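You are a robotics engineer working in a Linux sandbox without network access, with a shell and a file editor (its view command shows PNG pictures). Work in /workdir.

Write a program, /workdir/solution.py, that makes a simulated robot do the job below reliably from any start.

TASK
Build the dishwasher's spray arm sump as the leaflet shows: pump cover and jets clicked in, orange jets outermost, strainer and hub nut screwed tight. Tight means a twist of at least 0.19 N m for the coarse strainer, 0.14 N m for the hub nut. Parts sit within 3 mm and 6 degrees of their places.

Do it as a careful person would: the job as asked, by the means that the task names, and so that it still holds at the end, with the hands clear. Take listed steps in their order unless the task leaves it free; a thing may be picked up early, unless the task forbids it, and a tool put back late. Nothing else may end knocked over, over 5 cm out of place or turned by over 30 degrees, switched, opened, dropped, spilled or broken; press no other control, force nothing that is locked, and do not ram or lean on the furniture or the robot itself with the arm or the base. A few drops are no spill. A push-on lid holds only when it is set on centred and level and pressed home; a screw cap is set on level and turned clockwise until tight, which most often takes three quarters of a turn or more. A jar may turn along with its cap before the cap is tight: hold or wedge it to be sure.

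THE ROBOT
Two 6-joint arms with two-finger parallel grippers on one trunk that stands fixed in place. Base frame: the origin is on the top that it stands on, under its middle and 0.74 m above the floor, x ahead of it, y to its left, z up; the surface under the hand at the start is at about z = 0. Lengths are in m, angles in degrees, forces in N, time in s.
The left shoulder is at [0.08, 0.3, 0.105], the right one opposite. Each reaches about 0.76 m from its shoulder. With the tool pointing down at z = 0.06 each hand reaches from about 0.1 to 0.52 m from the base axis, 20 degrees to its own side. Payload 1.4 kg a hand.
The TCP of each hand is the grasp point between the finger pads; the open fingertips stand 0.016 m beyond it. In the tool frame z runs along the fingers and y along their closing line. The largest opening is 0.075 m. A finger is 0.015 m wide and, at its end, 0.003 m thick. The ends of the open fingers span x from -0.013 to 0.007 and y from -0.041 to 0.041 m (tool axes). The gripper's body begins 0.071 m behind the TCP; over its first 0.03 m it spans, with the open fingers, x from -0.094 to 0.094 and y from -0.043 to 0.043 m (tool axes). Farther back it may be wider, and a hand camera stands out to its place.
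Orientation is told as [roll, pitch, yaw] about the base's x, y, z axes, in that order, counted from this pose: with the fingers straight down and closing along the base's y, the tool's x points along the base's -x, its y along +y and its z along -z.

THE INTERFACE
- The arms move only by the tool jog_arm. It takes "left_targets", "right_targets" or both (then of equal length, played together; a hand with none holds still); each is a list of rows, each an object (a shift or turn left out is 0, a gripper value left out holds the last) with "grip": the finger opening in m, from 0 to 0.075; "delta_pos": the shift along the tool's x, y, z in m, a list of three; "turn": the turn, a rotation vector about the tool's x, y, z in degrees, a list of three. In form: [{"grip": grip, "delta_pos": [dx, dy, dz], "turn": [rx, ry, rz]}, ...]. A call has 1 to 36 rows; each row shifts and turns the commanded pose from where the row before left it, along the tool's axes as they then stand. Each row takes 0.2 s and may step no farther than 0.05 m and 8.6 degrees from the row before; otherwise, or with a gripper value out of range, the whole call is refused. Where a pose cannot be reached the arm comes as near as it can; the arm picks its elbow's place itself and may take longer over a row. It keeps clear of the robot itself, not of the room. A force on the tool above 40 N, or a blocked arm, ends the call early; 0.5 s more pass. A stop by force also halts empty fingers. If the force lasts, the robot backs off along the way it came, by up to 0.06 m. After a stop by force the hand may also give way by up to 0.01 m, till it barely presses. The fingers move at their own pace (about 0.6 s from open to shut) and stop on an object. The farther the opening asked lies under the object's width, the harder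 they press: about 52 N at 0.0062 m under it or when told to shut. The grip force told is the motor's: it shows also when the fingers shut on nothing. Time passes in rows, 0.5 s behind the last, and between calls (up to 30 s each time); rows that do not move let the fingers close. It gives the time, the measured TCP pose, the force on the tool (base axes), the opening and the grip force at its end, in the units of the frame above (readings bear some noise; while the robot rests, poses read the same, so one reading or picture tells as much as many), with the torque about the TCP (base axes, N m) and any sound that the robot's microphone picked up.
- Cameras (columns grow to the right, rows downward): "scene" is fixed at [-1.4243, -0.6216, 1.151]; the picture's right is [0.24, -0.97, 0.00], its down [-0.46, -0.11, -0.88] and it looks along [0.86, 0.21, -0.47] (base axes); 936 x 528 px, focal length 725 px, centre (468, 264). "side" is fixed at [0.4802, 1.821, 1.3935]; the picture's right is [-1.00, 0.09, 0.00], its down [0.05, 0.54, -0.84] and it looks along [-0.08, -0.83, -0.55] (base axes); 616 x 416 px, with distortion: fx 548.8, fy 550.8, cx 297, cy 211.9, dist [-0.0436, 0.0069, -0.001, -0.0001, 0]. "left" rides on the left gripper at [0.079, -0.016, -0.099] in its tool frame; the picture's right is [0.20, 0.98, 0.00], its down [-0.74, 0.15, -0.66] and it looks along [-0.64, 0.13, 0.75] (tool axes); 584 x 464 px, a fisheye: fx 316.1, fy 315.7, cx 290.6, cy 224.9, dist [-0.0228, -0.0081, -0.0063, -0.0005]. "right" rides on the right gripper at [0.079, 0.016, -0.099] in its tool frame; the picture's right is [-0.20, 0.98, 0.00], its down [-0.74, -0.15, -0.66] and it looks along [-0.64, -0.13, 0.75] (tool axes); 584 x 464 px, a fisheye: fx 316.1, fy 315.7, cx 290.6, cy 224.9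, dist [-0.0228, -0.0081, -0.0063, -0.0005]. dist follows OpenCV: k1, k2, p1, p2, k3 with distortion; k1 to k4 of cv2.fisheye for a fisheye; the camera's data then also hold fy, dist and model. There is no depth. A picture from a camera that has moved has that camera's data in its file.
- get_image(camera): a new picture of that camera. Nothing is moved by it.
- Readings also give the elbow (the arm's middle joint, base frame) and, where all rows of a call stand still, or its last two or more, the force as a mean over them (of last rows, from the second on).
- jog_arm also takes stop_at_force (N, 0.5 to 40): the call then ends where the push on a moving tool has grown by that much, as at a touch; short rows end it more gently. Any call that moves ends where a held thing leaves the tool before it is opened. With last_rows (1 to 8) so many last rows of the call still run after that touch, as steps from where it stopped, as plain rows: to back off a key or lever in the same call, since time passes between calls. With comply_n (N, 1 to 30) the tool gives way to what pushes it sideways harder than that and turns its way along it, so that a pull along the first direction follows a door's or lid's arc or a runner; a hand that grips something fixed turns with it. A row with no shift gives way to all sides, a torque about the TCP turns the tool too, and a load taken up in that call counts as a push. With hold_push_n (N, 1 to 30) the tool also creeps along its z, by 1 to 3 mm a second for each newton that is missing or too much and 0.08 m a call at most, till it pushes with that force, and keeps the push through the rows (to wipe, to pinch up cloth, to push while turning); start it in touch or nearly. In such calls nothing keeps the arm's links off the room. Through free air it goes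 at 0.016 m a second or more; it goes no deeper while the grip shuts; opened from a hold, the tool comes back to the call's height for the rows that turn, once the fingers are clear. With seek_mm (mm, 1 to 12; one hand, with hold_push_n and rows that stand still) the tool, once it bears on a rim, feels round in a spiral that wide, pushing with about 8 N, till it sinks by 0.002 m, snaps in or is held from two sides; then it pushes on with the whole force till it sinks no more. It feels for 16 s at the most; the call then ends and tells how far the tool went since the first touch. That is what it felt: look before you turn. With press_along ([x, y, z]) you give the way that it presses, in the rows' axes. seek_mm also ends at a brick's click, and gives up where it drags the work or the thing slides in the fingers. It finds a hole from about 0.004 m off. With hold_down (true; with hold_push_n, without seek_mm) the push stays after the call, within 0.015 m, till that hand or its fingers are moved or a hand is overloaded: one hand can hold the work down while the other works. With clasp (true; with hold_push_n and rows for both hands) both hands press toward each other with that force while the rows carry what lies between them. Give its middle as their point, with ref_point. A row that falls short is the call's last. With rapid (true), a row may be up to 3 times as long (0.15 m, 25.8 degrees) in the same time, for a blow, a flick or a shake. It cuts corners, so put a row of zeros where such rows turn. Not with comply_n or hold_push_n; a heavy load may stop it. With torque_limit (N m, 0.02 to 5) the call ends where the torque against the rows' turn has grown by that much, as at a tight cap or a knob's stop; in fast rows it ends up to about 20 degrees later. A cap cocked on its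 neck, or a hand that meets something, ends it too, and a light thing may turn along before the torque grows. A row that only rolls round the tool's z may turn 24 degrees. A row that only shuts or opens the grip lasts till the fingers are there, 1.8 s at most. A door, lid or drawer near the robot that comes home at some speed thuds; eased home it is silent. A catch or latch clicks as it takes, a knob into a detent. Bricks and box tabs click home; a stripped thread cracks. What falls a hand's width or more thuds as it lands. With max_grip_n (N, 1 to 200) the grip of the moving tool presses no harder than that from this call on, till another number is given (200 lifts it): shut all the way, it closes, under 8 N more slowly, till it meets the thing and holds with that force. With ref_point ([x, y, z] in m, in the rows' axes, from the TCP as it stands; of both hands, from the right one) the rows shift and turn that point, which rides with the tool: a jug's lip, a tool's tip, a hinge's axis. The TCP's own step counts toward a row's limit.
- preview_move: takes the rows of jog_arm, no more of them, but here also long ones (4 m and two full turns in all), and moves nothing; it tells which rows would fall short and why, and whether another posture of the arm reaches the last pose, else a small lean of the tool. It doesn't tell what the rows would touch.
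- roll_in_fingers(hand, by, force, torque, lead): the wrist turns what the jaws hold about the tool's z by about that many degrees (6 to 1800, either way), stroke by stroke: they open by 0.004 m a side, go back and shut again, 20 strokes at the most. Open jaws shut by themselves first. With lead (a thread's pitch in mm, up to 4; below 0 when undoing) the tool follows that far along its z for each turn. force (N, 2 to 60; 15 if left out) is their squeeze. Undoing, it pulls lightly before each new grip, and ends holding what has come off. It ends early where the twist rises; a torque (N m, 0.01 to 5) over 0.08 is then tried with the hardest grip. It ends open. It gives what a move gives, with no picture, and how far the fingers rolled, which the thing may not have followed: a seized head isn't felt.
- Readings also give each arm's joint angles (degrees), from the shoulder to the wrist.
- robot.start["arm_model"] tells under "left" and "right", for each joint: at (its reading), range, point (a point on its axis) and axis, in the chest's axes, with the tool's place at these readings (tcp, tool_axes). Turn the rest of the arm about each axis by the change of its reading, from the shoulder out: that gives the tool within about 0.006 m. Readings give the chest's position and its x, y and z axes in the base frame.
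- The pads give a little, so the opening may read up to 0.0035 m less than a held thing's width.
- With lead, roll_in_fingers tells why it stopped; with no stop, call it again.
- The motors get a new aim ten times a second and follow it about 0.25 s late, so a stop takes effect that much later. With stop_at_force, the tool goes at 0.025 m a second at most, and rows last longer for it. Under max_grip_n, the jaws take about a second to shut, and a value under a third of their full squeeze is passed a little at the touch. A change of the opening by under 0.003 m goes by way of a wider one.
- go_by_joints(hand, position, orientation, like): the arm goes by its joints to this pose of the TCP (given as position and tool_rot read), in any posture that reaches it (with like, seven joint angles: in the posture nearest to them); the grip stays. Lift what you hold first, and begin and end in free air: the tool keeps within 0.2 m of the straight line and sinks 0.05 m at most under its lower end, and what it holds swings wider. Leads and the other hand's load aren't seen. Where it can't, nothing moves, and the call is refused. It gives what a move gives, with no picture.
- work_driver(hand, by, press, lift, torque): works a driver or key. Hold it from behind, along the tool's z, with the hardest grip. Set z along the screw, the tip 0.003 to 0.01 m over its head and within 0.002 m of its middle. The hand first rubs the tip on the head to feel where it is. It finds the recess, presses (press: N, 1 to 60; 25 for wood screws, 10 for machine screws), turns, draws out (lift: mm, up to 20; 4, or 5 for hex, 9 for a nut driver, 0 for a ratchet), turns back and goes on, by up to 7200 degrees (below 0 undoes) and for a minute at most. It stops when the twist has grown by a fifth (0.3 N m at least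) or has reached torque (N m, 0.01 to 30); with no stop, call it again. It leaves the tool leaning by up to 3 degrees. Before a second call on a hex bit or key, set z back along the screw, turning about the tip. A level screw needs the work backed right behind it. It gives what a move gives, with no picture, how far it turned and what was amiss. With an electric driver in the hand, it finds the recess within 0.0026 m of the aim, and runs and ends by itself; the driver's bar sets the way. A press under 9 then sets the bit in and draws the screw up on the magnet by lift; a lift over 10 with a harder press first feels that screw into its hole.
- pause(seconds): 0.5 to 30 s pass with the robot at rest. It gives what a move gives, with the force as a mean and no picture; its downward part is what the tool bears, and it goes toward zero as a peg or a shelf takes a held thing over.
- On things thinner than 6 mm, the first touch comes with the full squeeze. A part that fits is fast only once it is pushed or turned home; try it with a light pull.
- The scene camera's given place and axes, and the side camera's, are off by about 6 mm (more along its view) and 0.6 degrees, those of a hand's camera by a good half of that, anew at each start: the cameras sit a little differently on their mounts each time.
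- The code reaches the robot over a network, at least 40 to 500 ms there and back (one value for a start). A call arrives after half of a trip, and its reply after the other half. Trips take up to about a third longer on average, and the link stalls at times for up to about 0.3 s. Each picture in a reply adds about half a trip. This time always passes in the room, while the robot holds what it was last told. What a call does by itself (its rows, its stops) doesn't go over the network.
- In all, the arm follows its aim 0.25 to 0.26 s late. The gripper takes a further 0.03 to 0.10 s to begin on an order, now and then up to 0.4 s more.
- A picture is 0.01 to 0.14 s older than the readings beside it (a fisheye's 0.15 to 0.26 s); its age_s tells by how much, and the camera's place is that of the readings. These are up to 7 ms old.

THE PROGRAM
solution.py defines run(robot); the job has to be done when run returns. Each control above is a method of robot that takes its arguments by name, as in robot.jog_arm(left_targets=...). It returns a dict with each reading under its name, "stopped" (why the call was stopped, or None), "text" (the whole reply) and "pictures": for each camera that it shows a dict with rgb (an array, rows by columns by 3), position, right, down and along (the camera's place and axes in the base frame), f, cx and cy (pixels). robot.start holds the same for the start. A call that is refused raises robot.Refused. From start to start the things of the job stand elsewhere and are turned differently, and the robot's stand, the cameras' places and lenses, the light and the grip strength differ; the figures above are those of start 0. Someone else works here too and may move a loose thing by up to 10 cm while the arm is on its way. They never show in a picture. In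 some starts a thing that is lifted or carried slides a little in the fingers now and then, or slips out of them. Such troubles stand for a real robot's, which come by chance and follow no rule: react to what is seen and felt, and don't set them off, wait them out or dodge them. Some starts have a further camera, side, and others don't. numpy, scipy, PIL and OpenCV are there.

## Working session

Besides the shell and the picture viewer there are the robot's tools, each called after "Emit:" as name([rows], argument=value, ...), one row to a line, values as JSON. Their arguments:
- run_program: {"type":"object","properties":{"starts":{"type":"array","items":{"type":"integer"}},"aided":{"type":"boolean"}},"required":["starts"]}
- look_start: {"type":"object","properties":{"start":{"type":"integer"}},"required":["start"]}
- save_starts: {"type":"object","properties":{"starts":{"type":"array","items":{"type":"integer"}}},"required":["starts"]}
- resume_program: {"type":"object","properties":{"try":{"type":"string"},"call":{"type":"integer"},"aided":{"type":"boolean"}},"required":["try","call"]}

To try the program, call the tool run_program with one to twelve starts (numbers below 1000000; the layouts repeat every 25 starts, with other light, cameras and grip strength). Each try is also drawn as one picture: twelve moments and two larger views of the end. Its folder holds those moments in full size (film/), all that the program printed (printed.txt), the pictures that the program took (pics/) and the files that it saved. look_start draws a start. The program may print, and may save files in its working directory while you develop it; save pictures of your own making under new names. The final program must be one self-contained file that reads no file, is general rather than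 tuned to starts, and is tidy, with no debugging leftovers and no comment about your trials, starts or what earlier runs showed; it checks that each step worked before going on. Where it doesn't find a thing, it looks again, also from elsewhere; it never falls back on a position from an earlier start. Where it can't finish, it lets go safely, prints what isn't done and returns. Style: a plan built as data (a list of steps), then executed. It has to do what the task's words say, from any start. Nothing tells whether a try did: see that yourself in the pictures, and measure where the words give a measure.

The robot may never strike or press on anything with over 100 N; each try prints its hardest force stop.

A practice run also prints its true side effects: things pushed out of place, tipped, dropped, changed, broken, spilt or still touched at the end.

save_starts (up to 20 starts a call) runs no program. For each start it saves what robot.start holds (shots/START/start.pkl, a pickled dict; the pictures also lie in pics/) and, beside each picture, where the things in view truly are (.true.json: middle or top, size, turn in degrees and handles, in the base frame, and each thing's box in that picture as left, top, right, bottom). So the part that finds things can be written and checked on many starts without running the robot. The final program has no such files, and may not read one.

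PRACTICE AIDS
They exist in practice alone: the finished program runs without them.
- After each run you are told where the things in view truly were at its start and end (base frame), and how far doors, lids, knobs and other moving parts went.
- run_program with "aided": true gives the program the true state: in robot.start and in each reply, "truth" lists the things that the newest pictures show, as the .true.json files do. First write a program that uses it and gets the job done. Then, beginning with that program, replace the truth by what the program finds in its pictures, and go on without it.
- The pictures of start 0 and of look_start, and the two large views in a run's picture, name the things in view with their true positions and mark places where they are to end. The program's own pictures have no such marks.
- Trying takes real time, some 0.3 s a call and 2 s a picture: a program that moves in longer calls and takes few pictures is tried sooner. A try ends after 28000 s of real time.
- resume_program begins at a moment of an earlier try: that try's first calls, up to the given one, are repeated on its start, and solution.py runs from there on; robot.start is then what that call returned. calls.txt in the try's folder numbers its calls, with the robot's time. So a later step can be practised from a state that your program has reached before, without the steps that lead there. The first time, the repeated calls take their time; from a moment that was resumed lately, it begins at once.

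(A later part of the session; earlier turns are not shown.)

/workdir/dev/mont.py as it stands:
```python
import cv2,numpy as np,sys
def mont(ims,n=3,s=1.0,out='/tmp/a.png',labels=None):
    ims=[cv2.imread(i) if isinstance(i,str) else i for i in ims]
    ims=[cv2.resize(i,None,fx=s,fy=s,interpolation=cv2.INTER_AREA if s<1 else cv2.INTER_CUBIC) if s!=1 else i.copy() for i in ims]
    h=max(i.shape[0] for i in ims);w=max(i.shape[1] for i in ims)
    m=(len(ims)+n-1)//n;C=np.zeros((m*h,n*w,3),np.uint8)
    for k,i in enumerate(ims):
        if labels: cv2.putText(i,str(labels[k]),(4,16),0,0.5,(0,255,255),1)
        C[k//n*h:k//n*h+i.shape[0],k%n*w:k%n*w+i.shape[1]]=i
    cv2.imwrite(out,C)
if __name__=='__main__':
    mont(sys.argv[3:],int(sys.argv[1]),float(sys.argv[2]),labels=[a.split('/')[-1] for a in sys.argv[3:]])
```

```bash
cd /workdir && awk '/===== insert steel/{p=1} p' runs/011_start25/dev.txt | cut -c1-230 | head -150
```

```text
===== insert steel screen
  option 50.00 2 2 55.83 55.83
grasp steel screen width 50.00 tool z [0.0 57.4 -81.9] joints [50.8 52.2 35.4 64.0 21.3 33.8]
    c76 r t166 [389.1 140.1 141.6] w63.4 g0 F [-2.4 -2.6 0.1] T[-0.04 0.03 -0.07] lag [0.3 1.3 1.3 -0.7 1.3 0.4]  
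  look 77 0.52 21 moved [0.0 0.0 0.0] [0.0 0.0 0.0] resid [1.3 -1.3 -1.2] 
  sight steel screen 0.87 230 by [-1.0 3.6 -0.3] [0.0 -0.2 0.1] at [372.0 198.6 38.7] TRUE [373.0 195.0 39.0] tilt 0 yaw 0.0 err [0.0 0.0 0.0]
    c78 r t170 [387.1 149.1 68.0] w63.4 g0 F [0.8 0.1 2.8] T[-0.06 -0.03 0.05] lag [0.7 1.3 1.2 -1.5 0.5 -0.8]  
  look 79 0.77 26 moved [0.0 0.0 0.0] [0.0 0.0 0.0] resid [-3.9 2.7 2.9] 
  sight steel screen 0.78 201 by [-1.6 0.1 0.0] [-0.3 0.0 -0.0] at [370.4 198.7 38.7] TRUE [373.0 195.0 39.0] tilt 0 yaw 0.0 err [-1.0 3.6 -0.3]
    c80 r t173 [383.1 163.7 51.6] w63.4 g0 F [-6.4 -8.9 -0.3] T[-0.06 0.05 0.05] lag [0.4 1.2 -1.3 -0.7 -0.9 -0.7]  
  look 81 0.57 20 moved [0.0 0.0 0.0] [0.0 0.0 0.0] resid [3.2 -1.5 -0.0] 
  sight steel screen 0.74 175 by [-0.6 -0.0 -0.2] [0.0 0.2 0.2] at [369.8 198.7 38.5] TRUE [373.0 195.0 39.0] tilt 0 yaw 0.0 err [-2.6 3.7 -0.3]
  off [-1.7 0.9 0.2]
    c82 r t176 [384.5 166.1 52.1] w49.5 g52 F [-7.7 -9.8 -0.3] T[0.03 0.06 0.07] lag [0.2 0.6 -0.2 -1.1 -0.4 -0.4] {'max_grip_n': 200} 
    c83 r t178 [382.3 162.6 62.7] w49.5 g53 F [-7.9 -9.1 -3.5] T[0.08 0.00 0.05] lag [0.3 0.7 -1.0 -0.1 -0.2 -0.5]  
  hold 0.74 159 0.74 161 centre [2.0 0.1 9.8] turn [0.1 -0.1 0.0]
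  look 84 0.75 8 moved [0.0 0.0 0.0] [0.0 0.0 0.0] resid [-2.1 1.5 0.9] TRUE [372.0 193.0 48.0] tilt 1 yaw 0.0 err [-3.4 3.6 0.8]
seat 55.76 joints [24.7 -0.7 102.7 45.0 -13.9 -20.5]
    c85 r t184 [391.9 -169.6 175.6] w49.5 g52 F [3.7 2.6 1.9] T[-0.03 0.14 0.11] lag [-0.8 -1.9 1.2 -2.1 -0.7 -0.7]  
  hold 0.45 97 0.45 98 centre [2.2 -0.0 9.8] turn [0.1 -0.2 0.0]
  look 86 0.71 312 moved [-1.9 -1.2 -1.6] [-0.1 0.4 -0.2] resid [-0.1 -0.0 -0.0] TRUE [424.0 -158.0 160.0] tilt 2 yaw -89.0 err [-0.6 0.2 -0.7]
  seat off [-8.0 1.7 79.0] [-1.0 2.4 0.5]
    c87 r t189 [397.0 -172.6 142.7] w49.5 g52 F [5.4 3.1 1.5] T[0.05 0.14 0.03] lag [-0.3 -1.4 1.3 -1.5 -0.5 0.6]  
  hold 0.39 84 0.39 84 centre [2.2 -0.0 9.8] turn [0.1 -0.1 0.0]
  look 88 0.66 271 moved [-0.8 -0.4 -1.4] [-0.2 0.2 -0.0] resid [-0.1 0.1 -0.0] TRUE [431.0 -161.0 130.0] tilt 0 yaw -90.0 err [-0.5 0.9 -1.5]
  seat off [-0.5 -0.5 48.3] [-0.4 0.4 -0.1]
    c89 r t192 [397.0 -173.3 116.5] w49.5 g52 F [2.7 2.8 0.9] T[-0.05 0.08 -0.04] lag [-0.3 -1.0 1.1 -1.3 0.7 0.6]  
  hold 0.40 85 0.30 62 centre [2.3 -0.0 9.4] turn [-0.0 -0.1 -0.0]
  look 90 0.71 206 moved [-0.3 -0.2 -0.2] [-0.1 0.1 -0.0] resid [-0.0 0.1 0.0] TRUE [432.0 -161.0 105.0] tilt 1 yaw -90.0 err [-1.2 0.7 -1.0]
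  seat off [-0.1 -0.6 23.7] [-0.1 -0.2 -0.0]
    c91 r t196 [398.4 -173.4 106.3] w49.5 g51 F [0.4 0.4 1.0] T[-0.03 0.11 -0.07] lag [-0.2 1.1 1.0 -0.8 0.7 0.6]  
  hold 0.19 39 0.21 44 centre [3.8 -0.0 9.0] turn [0.4 -0.7 -0.1]
  look 92 0.57 117 moved [-0.9 -0.1 -0.4] [-0.0 0.1 0.0] resid [-0.1 -0.0 0.0] TRUE [433.0 -161.0 94.0] tilt 1 yaw -90.0 err [-1.8 0.4 -1.0]
  seat off [0.4 -0.9 12.8] [0.1 -0.5 -0.1]
    c93 r t199 [398.2 -173.2 97.3] w49.5 g52 F [-0.7 0.5 6.2] T[-0.08 -0.20 0.00] lag [0.2 1.3 1.6 -1.6 0.6 -0.6]  
  probe lag 4.31
    c94 r t200 [398.4 -173.1 97.7] w49.5 g52 F [-0.6 0.6 -1.5] T[-0.02 -0.11 0.02] lag [0.2 0.0 0.1 -0.0 0.1 -0.1]  
    c95 r t219 [399.4 -169.1 90.8] w49.5 g52 F [-0.9 -0.1 7.1] T[0.27 0.25 0.16] lag [-1.2 2.0 -4.8 6.5 1.7 0.2] {'hold_push_n': 6, 'seek_mm': 3} the right tool went since the first touch: [0.0016, 0.0028, -0.0031]
    c96 r t220 [399.7 -169.8 91.7] w49.5 g52 F [-0.9 -1.6 1.2] T[0.38 0.17 0.18] lag [-0.0 1.6 1.9 -2.2 0.3 -0.0] {'stop_at_force': 1} stopped in row 1 (right hand): the force on the tool changed by as much as was asked; the comma
    c97 r t222 [399.8 -169.7 91.9] w49.5 g52 F [-0.9 -1.7 1.2] T[0.34 -0.05 0.14] lag [0.0 0.0 0.0 -0.0 -0.0 -0.0]  
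  SLID
  hold 0.25 48 0.25 48 centre [-5.2 -0.0 7.4] turn [0.0 0.0 0.0]
  look 98 0.63 114 moved [-1.4 -0.5 -0.0] [-0.1 0.1 -0.0] resid [-0.6 0.0 -0.0] TRUE [436.0 -158.0 81.0] tilt 0 yaw -90.0 err [-3.1 0.8 0.9]
  seat off [2.9 2.6 1.7] [0.5 -4.4 -0.1]
    c99 r t224 [398.5 -170.3 92.1] w49.5 g52 F [-0.7 -1.1 0.8] T[0.20 -0.07 0.10] lag [0.0 -0.0 -0.0 0.1 0.0 0.0]  
    c100 r t226 [398.5 -170.2 92.4] w64.6 g0 F [0.3 0.2 0.2] T[-0.02 -0.05 0.00] lag [0.0 -0.1 0.1 0.0 -0.1 0.1] {'max_grip_n': 200} 
    c101 r t228 [377.7 -170.5 112.9] w64.6 g0 F [1.0 -1.2 -3.1] T[0.05 -0.06 0.08] lag [0.4 -1.0 -1.4 1.0 -1.1 -0.7]  
  look 102 0.59 412 moved [-0.5 -0.3 -1.1] [-0.3 -0.2 0.3] resid [0.1 -0.0 -0.2] 
  sight steel screen 0.26 62 by [0.1 -0.1 6.1] [-0.2 0.7 0.4] at [431.0 -159.8 86.3] TRUE [436.0 -158.0 81.0] tilt 0 yaw -90.0 err [-5.1 -1.7 -0.8]
  NOT SEEN [0.0 0.0 0.0]
===== insert fine filter
  option 56.10 137 121 57.28 57.28
grasp fine filter width 56.10 tool z [17.1 -29.6 -94.0] joints [-6.0 28.5 63.5 75.9 -16.1 -52.3]
    c103 r t233 [472.4 -345.8 177.0] w70.5 g0 F [-7.5 0.4 -5.0] T[-0.04 -0.05 0.03] lag [-0.4 1.3 -0.8 0.6 0.7 -0.6]  
  look 104 0.72 317 moved [-2.6 0.0 -0.1] [0.1 0.3 -0.1] resid [-0.6 0.3 0.2] 
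  sight fine filter 0.74 163 by [1.0 -0.1 1.1] [0.1 0.2 0.0] at [482.0 -360.1 50.1] TRUE [482.0 -361.0 49.0] tilt 0 yaw -90.0 err [-1.0 1.0 0.0]
    c105 r t236 [481.3 -349.0 102.5] w70.5 g0 F [-0.8 0.6 3.0] T[-0.04 0.04 -0.10] lag [-0.7 0.8 1.3 -0.6 0.7 0.7]  
  look 106 0.70 224 moved [-0.8 0.7 -0.8] [-0.0 0.0 0.1] resid [-0.5 0.1 0.2] 
  sight fine filter 0.69 130 by [-0.6 0.3 -0.8] [-0.0 0.3 0.0] at [481.4 -359.8 49.3] TRUE [482.0 -361.0 49.0] tilt 0 yaw -90.0 err [0.0 0.9 1.1]
    c107 r t240 [480.3 -359.1 87.1] w70.5 g0 F [-1.2 0.9 1.8] T[0.00 0.09 -0.04] lag [0.0 1.3 1.1 -0.9 0.3 0.2]  
  look 108 0.66 173 moved [-0.5 0.6 -1.3] [0.0 0.2 0.1] resid [-0.1 0.0 0.0] 
  sight fine filter 0.72 127 by [-0.1 0.0 -0.5] [0.1 -0.2 -0.0] at [481.3 -359.8 48.9] TRUE [482.0 -361.0 49.0] tilt 0 yaw -90.0 err [-0.6 1.2 0.3]
  off [-1.7 -1.3 0.6]
    c109 r t242 [479.6 -358.8 83.3] w54.5 g30 F [-2.3 1.0 1.1] T[-0.02 0.00 -0.01] lag [-0.3 0.7 1.1 -1.2 0.7 0.8] {'max_grip_n': 30} 
    c110 r t244 [477.8 -358.8 103.8] w54.5 g30 F [-1.7 1.0 -2.8] T[-0.06 -0.06 -0.05] lag [-0.4 -1.1 0.2 -0.7 0.7 0.8]  
  hold 0.62 98 0.62 98 centre [1.4 -0.1 9.8] turn [0.2 -2.2 -0.1]
  look 111 0.48 22 moved [0.0 0.0 0.0] [0.0 0.0 0.0] resid [-0.5 0.5 -0.1] TRUE [478.0 -362.0 69.0] tilt 1 yaw -91.0 err [-0.1 0.7 0.8]
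seat 55.40 joints [30.7 26.0 66.1 70.3 -0.0 -0.7]
    c112 r t252 [424.7 -87.4 142.8] w54.5 g30 F [7.4 5.0 3.6] T[-0.09 0.09 -0.07] lag [0.5 -3.2 2.8 -2.2 0.7 0.8]  
  hold 0.64 100 0.65 102 centre [1.1 0.2 10.2] turn [-0.1 -1.9 0.0]
  look 113 0.39 176 moved [0.0 0.0 0.0] [0.0 0.0 0.0] resid [-2.9 -1.6 -1.8] TRUE [425.0 -90.0 106.0] tilt 3 yaw -2.0 err [-0.4 3.3 1.0]
  seat off [2.5 -1.7 49.9] [-0.7 1.6 -0.6]
    c114 r t254 [421.5 -87.1 136.1] w54.5 g31 F [6.6 2.3 7.3] T[-0.13 0.10 -0.07] lag [0.3 -1.5 1.4 -1.1 0.1 0.8]  
  hold 0.63 100 0.64 101 centre [1.2 0.1 10.3] turn [-0.1 -1.8 0.0]
  look 115 0.39 174 moved [0.0 0.0 0.0] [0.0 0.0 0.0] resid [-2.3 -2.3 -1.2] TRUE [424.0 -90.0 102.0] tilt 2 yaw -1.0 err [-0.9 4.0 0.7]
  seat off [2.0 -0.9 45.6] [-0.6 -0.0 -0.2]
    c116 r t257 [416.4 -87.3 145.4] w54.5 g31 F [-4.5 -1.5 -3.7] T[-0.03 -0.09 0.00] lag [-0.1 -1.3 -1.2 0.4 0.0 0.6]  
    c117 r t259 [417.7 -86.6 136.1] w54.5 g30 F [5.9 3.4 7.3] T[-0.17 0.15 0.05] lag [-0.3 -1.5 1.3 -1.5 -0.6 -0.6]  
  hold 0.65 102 0.65 103 centre [1.0 0.1 10.3] turn [0.0 -2.1 -0.0]
  look 118 0.43 181 moved [0.0 0.0 0.0] [0.0 0.0 0.0] resid [-2.9 -1.5 -0.6] TRUE [419.0 -88.0 102.0] tilt 3 yaw -1.0 err [0.1 2.5 0.4]
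  seat off [-2.4 -0.2 45.3] [-0.2 0.6 0.0]
    c119 r t262 [425.7 -82.5 130.6] w54.5 g30 F [4.4 2.2 9.4] T[0.02 0.34 0.00] lag [-0.4 -0.1 1.9 0.1 -0.3 0.7]  
  SLID
  hold 0.59 94 0.59 94 centre [0.1 -0.1 11.9] turn [0.0 0.0 0.0]
  look 120 0.44 180 moved [0.0 0.0 0.0] [0.0 0.0 0.0] resid [-3.2 -1.6 0.6] TRUE [424.0 -86.0 98.0] tilt 12 yaw -3.0 err [1.1 3.7 -2.2]
  seat off [-1.6 0.7 39.3] [-4.6 10.3 -0.2]
    c121 r t265 [417.9 -86.0 132.6] w54.5 g31 F [4.2 -0.4 9.3] T[0.01 0.35 0.07] lag [0.2 -0.9 1.8 -0.9 -0.9 0.9]  
    c122 r t267 [424.3 -82.7 110.7] w54.4 g30 F [2.2 0.1 4.1] T[0.00 0.16 -0.02] lag [0.2 -0.6 0.4 2.3 -0.2 0.7]  
  SLID
  hold 0.67 90 0.67 90 centre [-0.5 0.3 11.9] turn [0.0 0.0 0.0]
  look 123 0.38 147 moved [0.0 0.0 0.0] [0.0 0.0 0.0] resid [1.2 -1.8 -0.9] TRUE [424.0 -87.0 79.0] tilt 15 yaw -6.0 err [0.1 4.7 -1.0]
  seat off [-4.6 -1.1 22.1] [-7.8 13.9 -0.5]
    c124 r t270 [414.8 -88.5 102.3] w54.4 g31 F [6.5 3.1 0.6] T[0.02 0.09 -0.01] lag [0.1 -1.5 1.4 -0.5 -0.3 1.1]  
  probe lag -4.20
    c125 r t273 [414.6 -88.8 89.3] w54.4 g30 F [0.3 0.3 5.5] T[-0.07 0.27 -0.06] lag [-0.3 0.8 1.6 -1.0 0.6 1.0]  
    c126 r t274 [414.9 -88.7 89.7] w54.4 g30 F [-0.8 -2.3 1.8] T[-0.05 0.10 0.03] lag [-0.1 0.0 0.0 0.0 0.1 0.0]  
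  hold 0.54 57 0.56 58 centre [-0.3 0.3 12.0] turn [0.2 0.4 -0.2]
  look 127 0.47 102 moved [0.0 0.0 0.0] [0.0 0.0 0.0] resid [0.5 0.1 -1.6] TRUE [422.0 -88.0 58.0] tilt 1 yaw -5.0 err [0.6 4.0 -0.2]
  seat off [1.5 1.4 0.7] [0.1 -0.3 -0.3]
    c128 r t277 [414.7 -88.4 89.7] w54.4 g31 F [0.5 -0.4 1.1] T[0.05 -0.01 0.05] lag [-0.0 -0.1 0.1 -0.0 -0.0 -0.0]  
    c129 r t278 [414.6 -88.5 89.4] w70.5 g0 F [-0.6 -1.1 0.4] T[0.04 -0.07 0.02] lag [-0.0 -0.1 0.1 -0.1 -0.0 -0.0] {'max_grip_n': 200} 
    c130 r t280 [389.5 -102.3 97.2] w70.5 g0 F [4.2 1.6 0.3] T[0.02 -0.08 0.08] lag [0.2 -1.6 1.0 -0.2 -0.4 -0.5]  
  look 131 0.43 126 moved [0.0 0.0 0.0] [0.0 0.0 0.0] resid [-0.4 -0.7 -1.2] 
  sight fine filter 0.69 99 by [1.6 0.9 0.1] [-0.2 0.1 -0.0] at [422.8 -84.5 57.2] TRUE [422.0 -88.0 58.0] tilt 0 yaw -5.0 err [-0.8 2.6 -0.9]
  SEATED [1.5 0.8 0.1]
===== screw coarse strainer
  option 11.20 11 7 53.63 54.78
  option 40.80 12 10 57.28 57.29
grasp coarse strainer width 40.80 tool z [33.2 -8.3 -94.0] joints [-19.7 22.3 73.3 64.4 1.9 5.3]
    c132 r t286 [438.3 -433.5 172.1] w54.3 g0 F [4.8 -1.4 3.6] T[0.00 0.10 -0.03] lag [-0.1 -0.6 0.9 -0.8 0.3 0.9]  
  look 133 0.54 66 moved [-1.0 0.4 -1.0] [0.1 0.3 0.0] resid [-0.2 0.0 0.0] 
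  sight coarse strainer 0.65 96 by [2.1 -0.6 -0.5] [0.0 1.5 -0.1] at [454.1 -438.6 48.5] TRUE [453.0 -439.0 49.0] tilt 0 yaw 75.0 err [-1.0 1.0 0.0]
    c134 r t290 [445.5 -435.6 103.7] w54.3 g0 F [0.1 -1.4 2.4] T[0.08 0.03 -0.01] lag [0.3 1.7 0.7 -0.8 -0.8 0.6]  
  look 135 0.52 39 moved [0.0 0.0 0.0] [0.0 0.0 0.0] resid [-0.3 -0.7 0.1] 
  sight coarse strainer 0.61 77 by [-0.1 1.0 -0.9] [0.2 1.1 0.2] at [454.0 -437.6 47.6] TRUE [453.0 -439.0 49.0] tilt 0 yaw 75.0 err [1.1 0.4 -0.5]
    c136 r t293 [456.3 -436.2 85.4] w54.3 g0 F [-6.2 2.1 -1.7] T[0.08 0.09 -0.05] lag [0.1 0.7 -0.3 -1.4 -1.0 0.7]  
  look 137 0.54 28 moved [0.0 0.0 0.0] [0.0 0.0 0.0] resid [-0.3 -0.3 -0.0] 
  sight coarse strainer 0.55 70 by [-0.3 -0.4 0.3] [0.1 0.1 0.0] at [453.7 -438.0 47.9] TRUE [453.0 -439.0 49.0] tilt 0 yaw 75.0 err [1.0 1.4 -1.4]
  off [-4.9 2.1 -1.8]
    c138 r t295 [449.3 -434.3 82.8] w54.3 g0 F [4.0 -1.2 1.8] T[0.01 -0.06 -0.03] lag [-0.1 -1.0 1.4 -0.0 -1.0 0.6]  
  look 139 0.52 30 moved [0.0 0.0 0.0] [0.0 0.0 0.0] resid [-0.2 0.0 -0.3] 
  sight coarse strainer 0.68 81 by [-0.1 -0.4 -0.4] [0.2 0.4 -0.3] at [453.6 -438.4 47.5] TRUE [453.0 -439.0 49.0] tilt 0 yaw 75.0 err [0.7 1.0 -1.1]
  off [3.7 2.9 -1.7]
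    c140 r t298 [454.0 -436.7 81.8] w54.3 g0 F [-7.8 3.1 -2.0] T[0.03 0.06 0.05] lag [-0.4 0.9 -1.2 -0.4 -0.9 -0.7]  
  look 141 0.53 27 moved [0.0 0.0 0.0] [0.0 0.0 0.0] resid [-0.2 0.6 0.4] 
  sight coarse strainer 0.66 73 by [-0.4 -0.4 -0.4] [0.1 0.3 -0.2] at [453.2 -438.9 47.1] TRUE [453.0 -439.0 49.0] tilt 0 yaw 75.0 err [0.6 0.6 -1.5]
  off [-2.0 2.0 0.2]
    c142 r t300 [456.1 -437.7 81.9] w40.9 g35 F [-6.2 3.0 -0.7] T[-0.03 0.06 0.04] lag [-0.4 0.7 -0.8 -0.7 -0.9 -0.6] {'max_grip_n': 40} 
    c143 r t302 [456.5 -438.1 95.3] w40.9 g35 F [-1.9 1.1 -2.6] T[-0.04 -0.07 0.04] lag [-0.3 -1.0 -1.3 1.1 -0.8 -0.5]  
  hold 0.58 68 0.64 75 centre [3.2 -0.2 10.7] turn [-0.1 1.0 -0.1]
  look 144 0.52 31 moved [0.0 0.0 0.0] [0.0 0.0 0.0] resid [-0.8 0.3 -0.3] TRUE [453.0 -438.0 62.0] tilt 0 yaw 77.0 err [1.0 0.4 -1.7]
seat 61.63 joints [29.2 23.8 64.5 72.6 10.8 28.5]
    c145 r t309 [420.6 -85.4 163.1] w40.9 g36 F [7.4 3.5 2.8] T[-0.08 0.05 -0.06] lag [-0.1 -1.9 1.6 -1.8 0.2 0.7]  
  hold 0.49 58 0.54 68 centre [3.6 -0.0 10.3] turn [-0.0 0.0 -0.1]
  look 146 0.43 173 moved [0.0 0.0 0.0] [0.0 0.0 0.0] resid [-1.2 0.2 -1.7] TRUE [421.0 -86.0 128.0] tilt 3 yaw 150.0 err [-0.5 1.5 0.1]
  sight fine filter 0.83 93 by [-0.6 -1.4 0.6] [0.1 -0.2 -0.1] at [422.2 -85.9 57.8] TRUE [422.0 -88.0 58.0] tilt 0 yaw -5.0 err [0.8 3.5 -0.8]
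  seat off [-2.0 1.4 49.3] [0.1 0.7 0.1]
    c147 r t312 [423.1 -83.8 151.3] w40.9 g36 F [7.2 4.7 3.6] T[0.03 0.12 -0.05] lag [0.3 -1.6 1.0 -0.4 -0.7 0.6]  
  SLID
  hold 0.60 69 0.60 69 centre [3.1 0.1 10.8] turn [0.0 0.0 0.0]
  look 148 0.40 162 moved [0.0 0.0 0.0] [0.0 0.0 0.0] resid [-3.2 -0.3 -0.8] TRUE [423.0 -85.0 117.0] tilt 3 yaw 151.0 err [-1.0 0.1 -0.1]
  sight fine filter 0.78 62 by [0.4 0.1 -0.1] [-0.1 -0.0 -0.0] at [422.6 -85.9 57.7] TRUE [422.0 -88.0 58.0] tilt 0 yaw -5.0 err [0.2 2.1 -0.2]
  seat off [-2.6 -1.8 38.4] [-5.0 3.8 1.1]
    c149 r t314 [421.9 -87.9 161.1] w40.9 g35 F [6.6 3.2 3.2] T[-0.09 0.02 0.04] lag [-0.2 -1.5 1.4 -1.2 0.8 -0.5]  
    c150 r t316 [421.7 -88.3 155.2] w40.9 g36 F [6.3 3.9 2.8] T[-0.08 0.02 -0.04] lag [-0.1 -1.1 0.9 -0.7 0.3 0.7]  
  hold 0.55 66 0.44 54 centre [3.1 0.1 10.8] turn [-0.1 -0.9 -0.1]
  look 151 0.42 166 moved [0.0 0.0 0.0] [0.0 0.0 0.0] resid [-0.7 -0.4 -1.0] TRUE [425.0 -86.0 123.0] tilt 10 yaw 149.0 err [-1.7 0.3 -1.7]
  sight fine filter 0.79 86 by [-1.1 0.7 -0.0] [0.2 0.1 0.1] at [421.6 -85.1 57.7] TRUE [422.0 -87.0 58.0] tilt 0 yaw -5.0 err [0.6 1.1 -0.3]
  seat off [2.0 -0.1 42.6] [0.7 -0.5 -0.1]
    c152 r t319 [421.8 -88.0 149.7] w40.9 g35 F [2.2 1.1 3.3] T[-0.06 0.09 0.06] lag [0.4 1.3 1.2 -0.8 -0.8 -0.6]  
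```

```bash
cd /workdir && dev/py vw.py 011_start25 86 92 102 113 131 146
```

```text
(no output)
```

View /tmp/a.png

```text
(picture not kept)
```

```bash
cd /workdir && awk '/c152 r/{p=1} p' runs/011_start25/dev.txt | grep -v "  hold\|  look\|sight fine" | cut -c1-260 | head -90
```

```text
    c152 r t319 [421.8 -88.0 149.7] w40.9 g35 F [2.2 1.1 3.3] T[-0.06 0.09 0.06] lag [0.4 1.3 1.2 -0.8 -0.8 -0.6]  
  probe lag 3.01
    c153 r t320 [421.9 -87.9 150.2] w40.9 g35 F [-2.3 -1.1 -2.6] T[0.00 -0.04 0.02] lag [0.2 -0.1 0.2 -0.2 -0.1 -0.2]  
    c154 r t328 [420.0 -89.1 123.1] w40.9 g35 F [0.8 0.1 5.6] T[-0.11 0.09 0.04] lag [0.1 0.2 -6.1 5.2 -0.1 -0.1] {'hold_push_n': 6, 'seek_mm': 3} the right tool went since the first touch: [-0.0038, -0.0024, -0.0251] | stopped in row 10 (right hand): it sank 
    c155 r t330 [419.9 -89.1 123.2] w40.9 g36 F [0.2 0.2 0.2] T[0.00 0.05 0.00] lag [0.0 0.0 -0.0 -0.0 -0.0 -0.0]  
  seat off [-2.2 -3.1 9.2] [0.0 0.5 -0.3]
    c157 r t336 [418.0 -84.4 123.5] w40.9 g36 F [-5.7 -4.7 -2.6] T[0.15 0.05 0.03] lag [0.4 1.7 -1.8 1.8 -1.7 -1.1] {'torque_limit': 0.29000000000000004} 
  STROKE -90 True -89.77 [419.9 -83.9 58.3]
    c159 r t339 [417.7 -84.3 123.7] w40.9 g35 F [0.4 0.7 0.3] T[0.02 0.01 0.00] lag [0.1 -0.0 0.1 0.1 -0.0 -0.0]  
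    c160 r t340 [417.6 -84.3 123.7] w55.2 g0 F [1.3 0.9 0.8] T[0.00 0.00 -0.01] lag [0.1 -0.0 0.1 0.1 -0.0 -0.0] {'max_grip_n': 200} 
    c161 r t342 [406.1 -79.2 145.2] w55.2 g0 F [0.2 -1.0 -3.7] T[0.09 0.01 0.09] lag [0.4 -1.2 -1.8 1.2 -0.8 -0.7]  
  sight coarse strainer 0.70 66 by [0.9 -0.2 -5.4] [-0.1 0.1 2.4] at [420.3 -84.8 83.1] TRUE [423.0 -87.0 84.0] tilt 0 yaw 60.0 err [-3.6 2.4 4.5]
grasp coarse strainer width 11.20 tool z [24.6 46.4 -85.1] joints [26.4 14.8 78.1 60.5 17.8 31.5]
    c163 r t348 [408.9 -101.8 197.4] w25.0 g0 F [5.3 3.1 3.4] T[-0.10 0.08 -0.09] lag [-0.6 -1.5 1.1 -0.9 0.7 0.8]  
  sight coarse strainer 0.67 74 by [2.2 -0.4 -0.4] [-0.9 0.4 -1.1] at [422.5 -85.2 82.7] TRUE [423.0 -87.0 84.0] tilt 0 yaw 60.0 err [-2.7 2.2 -0.9]
    c165 r t352 [414.8 -99.0 130.4] w25.0 g0 F [1.3 0.0 2.1] T[0.02 0.03 -0.02] lag [0.4 1.0 0.8 -0.7 -0.9 -0.6]  
  sight coarse strainer 0.65 70 by [-1.1 0.9 -0.6] [0.2 -0.2 -0.6] at [421.3 -84.3 82.1] TRUE [423.0 -87.0 84.0] tilt 0 yaw 60.0 err [-0.5 1.8 -1.3]
    c167 r t355 [420.1 -90.4 124.1] w25.0 g0 F [1.6 -0.8 2.9] T[-0.02 0.06 0.06] lag [0.6 1.5 1.9 -1.4 -0.6 -0.8]  
  sight coarse strainer 0.61 64 by [-0.2 0.5 0.9] [0.0 -0.3 0.3] at [421.1 -83.7 82.9] TRUE [423.0 -87.0 84.0] tilt 0 yaw 60.0 err [-1.7 2.7 -1.9]
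  off [-3.6 -2.2 -6.4]
    c169 r t358 [417.9 -89.6 115.3] w25.0 g0 F [-0.5 -0.8 2.4] T[0.04 0.10 -0.01] lag [0.4 1.0 0.8 -0.6 -0.5 0.6]  
  sight coarse strainer 0.65 63 by [-0.2 0.1 0.1] [0.0 -0.0 0.5] at [420.9 -83.6 83.0] TRUE [423.0 -87.0 83.0] tilt 0 yaw 60.0 err [-1.9 3.3 -0.1]
  off [1.1 0.3 0.9]
    c171 r t361 [418.2 -88.8 115.1] w11.3 g32 F [0.6 -0.8 3.7] T[-0.06 0.18 -0.01] lag [0.2 1.0 1.1 -0.7 -0.4 0.5] {'max_grip_n': 40} 
    c172 r t367 [418.4 -80.4 113.9] w11.3 g32 F [-5.1 -5.8 -3.7] T[0.04 0.12 0.13] lag [0.1 1.0 -0.7 0.9 -1.4 -1.0] {'torque_limit': 0.29000000000000004} 
  STROKE -105 True -105.09 [422.5 -84.9 52.2]
    c174 r t370 [418.0 -80.1 114.1] w11.3 g32 F [1.2 -0.9 -0.9] T[0.03 0.11 0.05] lag [0.1 0.1 -0.1 0.2 -0.1 0.0]  
    c175 r t371 [418.0 -80.1 114.1] w25.1 g0 F [-1.3 -2.2 -1.7] T[0.03 -0.02 -0.03] lag [0.1 0.1 -0.1 0.2 -0.1 0.0] {'max_grip_n': 200} 
    c176 r t373 [406.6 -68.1 144.4] w25.1 g0 F [-5.3 -6.1 -4.2] T[0.05 0.02 0.10] lag [0.1 1.3 -0.8 0.7 -0.6 -0.6]  
  sight coarse strainer 0.82 91 by [0.5 -0.1 -0.8] [0.1 0.3 -0.1] at [422.7 -84.6 81.5] TRUE [424.0 -86.0 82.0] tilt 0 yaw -44.0 err [-1.8 1.5 0.4]
grasp coarse strainer width 40.80 tool z [44.7 45.5 -77.0] joints [27.4 6.7 92.2 42.9 11.4 14.9]
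    c178 r t380 [405.0 -101.2 189.2] w55.3 g0 F [4.6 3.3 3.2] T[-0.06 0.08 -0.05] lag [-0.6 -1.9 1.2 -1.0 1.2 0.5]  
  sight coarse strainer 0.83 79 by [1.5 0.7 -0.1] [1.1 -0.5 0.4] at [424.2 -83.9 81.4] TRUE [424.0 -86.0 82.0] tilt 0 yaw -44.0 err [-1.3 1.4 -0.5]
    c180 r t383 [408.5 -98.3 125.8] w55.3 g0 F [1.3 0.6 2.7] T[-0.12 0.05 -0.01] lag [-0.4 1.0 1.2 -1.5 0.7 -0.5]  
  sight coarse strainer 0.72 69 by [-1.2 -0.2 -0.1] [0.6 -0.7 -0.7] at [422.9 -84.2 81.3] TRUE [424.0 -86.0 82.0] tilt 0 yaw -44.0 err [0.2 2.1 -0.6]
    c182 r t386 [419.6 -90.9 119.1] w55.3 g0 F [-0.1 -1.2 3.3] T[-0.06 0.10 0.05] lag [0.5 1.6 0.9 -0.1 -0.9 -0.6]  
  sight coarse strainer 0.70 67 by [-0.6 0.8 1.5] [0.6 -0.4 0.1] at [422.3 -83.4 82.8] TRUE [424.0 -86.0 82.0] tilt 0 yaw -44.0 err [-1.1 1.8 -0.7]
  off [-4.4 -3.2 -2.7]
    c184 r t389 [417.1 -90.1 115.8] w55.3 g0 F [-0.5 -1.7 2.8] T[-0.06 0.06 0.05] lag [0.5 1.1 1.2 -1.0 -0.9 -0.7]  
  sight coarse strainer 0.71 68 by [-0.0 0.1 0.2] [0.3 -0.3 -0.2] at [422.3 -83.3 82.9] TRUE [424.0 -86.0 82.0] tilt 0 yaw -44.0 err [-1.7 2.6 0.8]
  off [-0.5 -0.5 -0.4]
    c186 r t392 [416.7 -89.7 113.9] w41.2 g35 F [-0.9 -1.3 2.1] T[-0.05 0.10 0.04] lag [0.4 0.9 1.1 -0.8 -0.9 -0.6] {'max_grip_n': 40} 
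    c187 r t398 [416.5 -81.5 113.5] w41.2 g35 F [3.4 4.3 3.6] T[0.27 0.04 -0.13] lag [1.0 10.4 -14.4 19.2 -4.5 -22.5] {'torque_limit': 0.29000000000000004} stopped in row 18 (right hand): the torque grew by the amount asked; the commanded pose is now the measu
  STROKE -90 False -72.87 [424.0 -86.2 51.1]
    c189 r t401 [416.2 -81.2 112.3] w41.2 g35 F [1.4 4.1 2.5] T[0.40 -0.12 -0.15] lag [-0.0 0.2 -0.4 0.7 -0.1 -0.6]  
    c190 r t402 [416.2 -80.4 112.2] w55.2 g0 F [2.3 3.7 2.2] T[-0.07 -0.02 -0.08] lag [0.1 0.2 -0.5 1.2 -0.6 -2.4] {'max_grip_n': 200} 
    c191 r t404 [398.7 -72.5 130.3] w55.2 g0 F [0.7 -0.1 -2.7] T[0.03 -0.06 0.05] lag [0.5 -0.5 -2.7 3.0 -1.3 -3.4]  
  sight coarse strainer 0.74 71 by [0.3 1.3 0.8] [-0.2 -0.2 -1.2] at [423.4 -84.3 82.1] TRUE [424.0 -86.0 82.0] tilt 0 yaw -118.0 err [-0.8 0.4 -0.8]
grasp coarse strainer width 11.20 tool z [19.1 27.9 -94.1] joints [30.3 24.2 63.0 74.8 8.3 30.5]
    c193 r t410 [410.8 -91.9 210.3] w25.3 g0 F [-7.1 -2.8 -5.2] T[-0.01 -0.06 -0.09] lag [-0.7 -0.8 2.7 -2.5 -0.1 -1.4]  
  sight coarse strainer 0.72 79 by [0.8 0.2 -1.4] [0.1 1.7 1.6] at [424.2 -84.2 80.7] TRUE [424.0 -86.0 82.0] tilt 0 yaw -118.0 err [-0.6 1.7 0.1]
    c195 r t413 [415.5 -94.1 134.9] w25.3 g0 F [2.9 1.0 1.9] T[-0.07 0.04 0.05] lag [-0.4 0.2 3.2 -3.8 0.7 -0.7]  
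  sight coarse strainer 0.62 60 by [-1.1 0.1 -0.7] [0.0 -0.0 -0.2] at [423.1 -84.1 80.0] TRUE [424.0 -86.0 82.0] tilt 0 yaw -118.0 err [0.2 1.8 -1.3]
    c197 r t417 [412.5 -94.7 115.1] w25.3 g0 F [6.1 2.4 2.0] T[-0.01 0.07 0.06] lag [0.5 -0.6 1.6 -4.1 -0.6 -0.7]  
  sight coarse strainer 0.82 72 by [0.2 0.8 0.8] [0.2 -0.3 -0.6] at [423.3 -83.3 80.8] TRUE [424.0 -86.0 82.0] tilt 0 yaw -118.0 err [-0.9 1.9 -2.0]
  off [11.1 4.6 -4.4]
    c199 r t420 [409.7 -94.4 113.2] w25.3 g0 F [7.4 1.5 3.5] T[-0.03 0.07 0.03] lag [0.6 -0.3 0.7 -3.8 -0.6 -0.7]  
  sight coarse strainer 0.80 64 by [-0.5 0.5 -0.4] [0.1 0.1 0.1] at [422.8 -82.8 80.4] TRUE [424.0 -86.0 82.0] tilt 0 yaw -118.0 err [-0.7 2.7 -1.2]
  off [13.2 6.4 -3.0]
    c201 r t423 [413.3 -91.5 118.0] w25.3 g0 F [-5.5 -4.1 -1.7] T[-0.03 0.05 0.03] lag [0.6 0.9 -0.5 -3.8 -0.6 -0.7]  
  sight coarse strainer 0.75 57 by [-0.2 -0.1 -0.6] [0.1 -0.0 -0.1] at [422.5 -82.9 79.7] TRUE [424.0 -86.0 82.0] tilt 0 yaw -118.0 err [-1.2 3.2 -1.6]
  off [6.6 4.3 -7.0]
    c203 r t426 [416.0 -92.4 118.2] w11.0 g33 F [-4.8 -3.7 -1.1] T[0.06 -0.11 0.02] lag [0.5 1.0 -1.2 -3.3 0.3 -0.7] {'max_grip_n': 40} 
    c204 r t432 [410.7 -80.3 118.5] w11.0 g33 F [-5.7 -4.6 -0.1] T[0.07 -0.15 0.15] lag [0.1 1.2 -1.4 0.5 -1.5 -0.4] {'torque_limit': 0.29000000000000004} 
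  STROKE -90 True -89.89 [419.0 -86.2 49.0]
    c206 r t435 [410.7 -80.3 118.7] w11.0 g33 F [3.8 1.2 0.7] T[0.02 -0.09 0.07] lag [0.1 -0.1 0.2 0.1 -0.1 -0.0]  
    c207 r t436 [405.6 -83.7 118.4] w25.1 g0 F [3.3 2.0 0.9] T[0.02 -0.01 0.02] lag [0.0 -0.0 0.1 -1.3 -0.1 0.0] {'max_grip_n': 200} 
    c208 r t438 [388.7 -87.2 150.7] w25.1 g0 F [-4.9 -4.7 -4.3] T[0.06 -0.04 0.05] lag [0.5 1.1 -0.8 -2.1 -0.7 -1.0]  
  sight coarse strainer 0.71 58 by [1.4 0.8 0.7] [-0.0 -0.2 2.0] at [420.8 -85.2 79.9] TRUE [422.0 -87.0 80.0] tilt 0 yaw 155.0 err [-2.6 1.0 -0.8]
grasp coarse strainer width 40.80 tool z [17.3 37.6 -91.0] joints [27.9 21.3 68.1 70.6 14.5 34.1]
    c210 r t444 [405.5 -101.5 195.8] w55.1 g0 F [0.1 0.8 -2.0] T[-0.03 0.09 -0.06] lag [-0.7 -2.1 0.6 -4.3 1.0 1.0]  
  sight coarse strainer 0.70 78 by [1.5 0.8 -0.6] [0.5 -0.5 1.0] at [422.2 -84.4 79.3] TRUE [422.0 -87.0 80.0] tilt 0 yaw 155.0 err [-1.2 1.8 -0.1]
    c212 r t447 [399.7 -105.7 123.6] w55.1 g0 F [6.3 3.6 2.2] T[-0.09 0.05 -0.07] lag [-0.1 -0.2 -0.5 -4.2 0.2 0.4]  
  sight coarse strainer 0.87 59 by [-0.7 0.5 -0.5] [-0.6 -0.2 -0.2] at [421.5 -83.9 78.8] TRUE [422.0 -87.0 80.0] tilt 0 yaw 155.0 err [0.2 2.6 -0.7]
    c214 r t451 [401.7 -97.3 118.3] w54.8 g0 F [-0.3 -1.6 4.2] T[-0.03 0.00 0.05] lag [0.3 2.4 0.4 -5.0 -0.7 -0.2]  
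  sight coarse strainer 0.86 56 by [-0.8 0.6 0.9] [-0.0 0.0 -0.1] at [420.7 -83.3 79.7] TRUE [422.0 -87.0 80.0] tilt 0 yaw 155.0 err [-0.5 3.1 -1.2]
  off [13.3 11.9 -11.1]
    c216 r t454 [404.6 -95.5 117.5] w55.1 g0 F [-7.9 -5.4 0.6] T[0.04 -0.09 -0.03] lag [0.5 1.7 -0.4 -5.6 -0.7 0.6]  
  sight coarse strainer 0.65 53 by [0.4 0.5 0.4] [-0.1 -0.3 0.3] at [421.1 -82.8 80.1] TRUE [422.0 -87.0 80.0] tilt 0 yaw 163.0 err [-1.3 3.7 -0.3]
  off [11.6 10.3 -9.1]
    c218 r t457 [405.5 -96.8 112.4] w55.1 g0 F [1.0 -0.6 8.7] T[-0.05 -0.09 -0.05] lag [0.5 1.0 1.4 -5.3 0.0 0.6]  
  sight coarse strainer 0.54 39 by [-0.3 -0.2 -0.4] [-0.1 0.0 -0.0] at [420.8 -83.0 79.7] TRUE [423.0 -87.0 80.0] tilt 0 yaw 165.0 err [-1.9 4.2 0.1]
  off [14.9 8.7 -4.9]
    c220 r t462 [396.1 -99.5 108.4] w0.0 g15 F [-0.1 -1.2 8.1] T[0.07 0.06 0.01] lag [0.2 1.5 0.2 -6.9 -1.1 0.2] {'max_grip_n': 40} 
TROUBLE the jaws have not shut on the coarse strainer
```

```bash
cd /workdir && head -c 1500 runs/011_start25/calls.txt; echo; ls runs/011_start25; awk '/===== insert steel/{p=1} p' runs/011_start30/dev.txt | grep -v "  look" | cut -c1-210 | sed -n 12,60p
```

```text
1 3.7 s jog_arm
2 10.4 s jog_arm
3 10.9 s get_image
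4 14.1 s jog_arm
5 14.7 s get_image
6 21.8 s jog_arm
7 22.2 s get_image
8 25.0 s jog_arm
9 25.6 s get_image
10 28.1 s jog_arm
11 28.8 s get_image
12 31.0 s jog_arm
13 33.0 s jog_arm
14 33.5 s get_image
15 40.3 s jog_arm
16 40.9 s get_image
17 43.2 s jog_arm
18 43.8 s get_image
19 46.2 s jog_arm
20 48.1 s jog_arm
21 49.6 s jog_arm
22 50.0 s get_image
23 51.9 s jog_arm
24 53.3 s jog_arm
25 55.4 s jog_arm
26 55.9 s get_image
27 61.2 s jog_arm
28 61.7 s get_image
29 64.6 s jog_arm
30 65.1 s get_image
31 67.5 s jog_arm
32 68.0 s get_image
33 69.8 s jog_arm
34 70.4 s get_image
35 72.2 s jog_arm
36 72.7 s get_image
37 75.1 s jog_arm
38 77.0 s jog_arm
39 77.4 s get_image
40 82.9 s jog_arm
41 83.4 s get_image
42 85.7 s jog_arm
43 86.2 s get_image
44 88.7 s jog_arm
45 90.2 s jog_arm
46 109.6 s jog_arm
47 111.2 s jog_arm
48 112.7 s jog_arm
49 113.3 s get_image
50 115.2 s jog_arm
51 116.7 s jog_arm
52 118.8 s jog_arm
53 119.4 s get_image
54 123.3 s jog_arm
55 123.8 s get_image
56 126.6 s jog_arm
57 127.1 s get_image
58 129.8 s jog_arm
59 130.3 s get_image
60 132.6 s jog_arm
61 134.4 s jog_arm
62 134.8 s get_image
63 138.7 s jog_arm
64 139.2 s get_image
65 142.2 s jog_arm
66 142.7 s get_image
67 145.5 s jog_arm
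68 147.3 s jog_arm
69 150.0 s jog_arm
70 151.4 s jog_arm
71 151.9 s get_image
72 153.9 s jog_arm
73 155.3 s jog_arm
74 157.3 s jog_arm
75 157.8 s get_image
76 166.5 s jog_arm
77 167.0 s get_image
78 170.0 s jog_arm
79 170.4 s get_
calls.txt
dev.txt
film
film.png
pics
printed.txt
solution.py
v
  sight steel screen 0.77 181 by [0.1 -0.3 0.1] [-0.1 0.1 0.0] at [372.3 195.8 38.8] TRUE [374.0 195.0 39.0] tilt 0 yaw 0.0 err [-1.7 1.0 -0.3]
  off [2.6 1.0 1.5]
    c96 r t208 [385.2 159.4 49.4] w64.5 g0 F [-6.3 -6.8 -0.4] T[0.03 -0.07 -0.10] lag [0.2 1.0 -0.9 1.2 0.8 0.7]  
  sight steel screen 0.78 184 by [0.1 -0.2 0.2] [0.0 0.0 -0.0] at [372.5 195.5 39.0] TRUE [374.0 195.0 39.0] tilt 0 yaw 0.0 err [-1.7 0.8 -0.2]
  off [2.6 1.2 1.8]
    c98 r t211 [385.4 159.7 50.0] w49.3 g54 F [-5.3 -6.0 -0.5] T[0.02 -0.11 -0.07] lag [0.2 0.8 -0.4 0.8 0.7 0.6] {'max_grip_n': 200} 
    c99 r t213 [383.0 156.8 61.8] w49.3 g52 F [-7.9 -8.8 -4.7] T[0.02 -0.08 -0.04] lag [0.2 0.7 -0.8 0.3 0.8 0.6]  
  SLID
  hold 0.74 161 0.74 161 centre [-2.8 0.1 8.1] turn [0.0 0.0 0.0]
seat 55.84 joints [24.6 -0.5 103.2 45.1 -13.4 -20.6]
    c101 r t219 [391.8 -168.0 172.2] w49.3 g53 F [3.4 1.9 2.0] T[0.01 0.07 0.06] lag [-0.6 -1.9 0.8 -1.5 -0.9 -0.5]  
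  hold 0.46 101 0.47 102 centre [-2.6 0.0 8.1] turn [0.1 -0.1 0.1]
  seat off [-6.1 4.6 80.3] [-0.5 2.0 0.7]
    c103 r t224 [394.2 -173.1 137.6] w49.3 g53 F [3.7 2.7 0.7] T[0.06 0.15 -0.06] lag [-0.1 -1.6 1.4 -1.9 -0.8 0.7]  
  hold 0.41 88 0.41 88 centre [-2.6 0.0 8.0] turn [0.1 -0.0 0.1]
  seat off [-0.5 -0.1 47.5] [-0.3 0.9 -0.1]
    c105 r t227 [394.4 -174.6 110.2] w49.3 g53 F [3.5 1.9 1.1] T[0.06 0.19 -0.03] lag [-0.0 -0.5 0.1 -0.6 -0.8 0.4]  
  hold 0.39 82 0.29 59 centre [-3.7 0.2 8.7] turn [-0.2 -0.0 -0.4]
  seat off [1.4 -1.9 21.3] [-0.2 -0.3 0.6]
    c107 r t230 [392.8 -174.4 117.4] w49.3 g53 F [0.7 -0.8 -3.7] T[0.04 -0.06 0.12] lag [0.3 -0.9 -1.0 1.2 -0.9 -0.5]  
    c108 r t232 [393.0 -174.3 114.9] w49.3 g53 F [0.1 -0.9 0.7] T[-0.04 0.11 0.05] lag [0.5 1.0 1.5 -1.9 -0.8 -0.7]  
  hold 0.39 83 0.40 84 centre [-3.4 0.1 8.4] turn [-0.2 -0.0 -0.4]
  seat off [-0.2 -1.2 25.9] [0.1 0.1 -0.5]
    c110 r t235 [393.3 -173.7 100.3] w49.3 g53 F [-0.3 -0.3 2.3] T[-0.03 0.12 -0.05] lag [0.4 0.9 0.6 -1.0 0.6 0.6]  
  hold 0.34 73 0.31 66 centre [-3.8 0.1 8.9] turn [0.1 0.2 0.0]
  seat off [0.1 -1.0 10.5] [0.0 0.1 -0.6]
    c112 r t238 [393.7 -173.3 92.0] w49.3 g53 F [0.7 -0.1 1.3] T[-0.05 0.10 -0.11] lag [0.4 0.9 1.4 -1.8 0.8 1.0]  
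  probe lag 2.90
    c113 r t240 [393.7 -172.8 89.6] w49.3 g54 F [0.9 1.0 4.3] T[-0.36 0.33 -0.18] lag [0.4 1.0 1.4 -1.6 0.7 0.6]  
    c114 r t241 [394.0 -172.6 90.0] w49.3 g53 F [-0.8 0.8 -0.9] T[-0.22 0.12 -0.12] lag [0.3 -0.0 0.1 -0.1 0.0 -0.1]  
  SLID
  hold 0.31 63 0.31 63 centre [-7.1 0.2 3.9] turn [0.0 0.0 0.0]
  seat off [0.5 1.0 6.0] [-0.1 1.0 0.4]
    c116 r t244 [391.1 -174.5 95.8] w49.3 g53 F [1.1 -0.7 -5.2] T[0.01 0.00 0.09] lag [0.2 -1.1 -1.1 0.9 -0.7 -0.5]  
  SLID
  hold 0.22 45 0.22 45 centre [-1.7 0.1 5.0] turn [0.0 0.0 0.0]
  seat off [-2.1 -1.4 13.3] [-0.3 0.8 -0.0]
    c118 r t247 [393.6 -172.2 94.6] w49.3 g53 F [1.2 -0.7 1.7] T[0.01 0.16 0.09] lag [0.1 0.9 1.3 -1.4 -0.4 -0.6]  
    c119 r t249 [393.5 -172.7 90.0] w49.3 g53 F [-2.5 1.9 4.5] T[-0.33 -0.15 -0.15] lag [-0.0 1.4 1.9 -2.3 0.7 0.1]  
  probe lag 7.01
    c120 r t251 [393.7 -172.8 90.3] w49.3 g53 F [-1.0 1.4 -0.1] T[-0.10 -0.20 -0.04] lag [0.0 0.0 0.1 -0.0 0.1 -0.0]  
    c121 r t269 [395.8 -172.4 84.5] w49.3 g53 F [-0.9 0.4 6.7] T[-0.26 -0.24 -0.10] lag [-1.6 2.7 -6.1 8.2 3.1 1.0] {'hold_push_n': 6, 'seek_mm': 3} the right tool went since the first touch: [0.0024, 0.0013, -
    c122 r t270 [396.4 -172.7 85.8] w49.3 g53 F [-0.7 0.6 3.1] T[-0.08 0.28 -0.07] lag [-0.0 1.3 1.9 -2.5 0.2 -0.1] {'stop_at_force': 1} stopped in row 1 (right hand): the force on the tool changed by as much a
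    c123 r t272 [396.5 -172.7 86.1] w49.3 g53 F [-0.9 0.1 2.0] T[-0.02 0.04 -0.07] lag [0.0 0.0 0.0 -0.0 0.0 0.0]  
  hold 0.28 48 0.35 55 centre [-1.4 0.0 4.8] turn [0.9 -0.4 -0.8]
  seat off [3.9 2.0 8.2] [0.3 -6.2 -0.5]
    c125 r t275 [394.2 -170.7 100.9] w49.3 g54 F [-3.9 -1.1 -4.1] T[0.06 -0.15 -0.06] lag [-0.3 0.5 -1.2 2.0 0.6 0.9]  
  hold 0.26 53 0.25 52 centre [-1.4 0.1 4.8] turn [-0.5 -0.2 0.7]
  seat off [0.6 1.5 16.9] [0.0 -0.3 -0.0]
```

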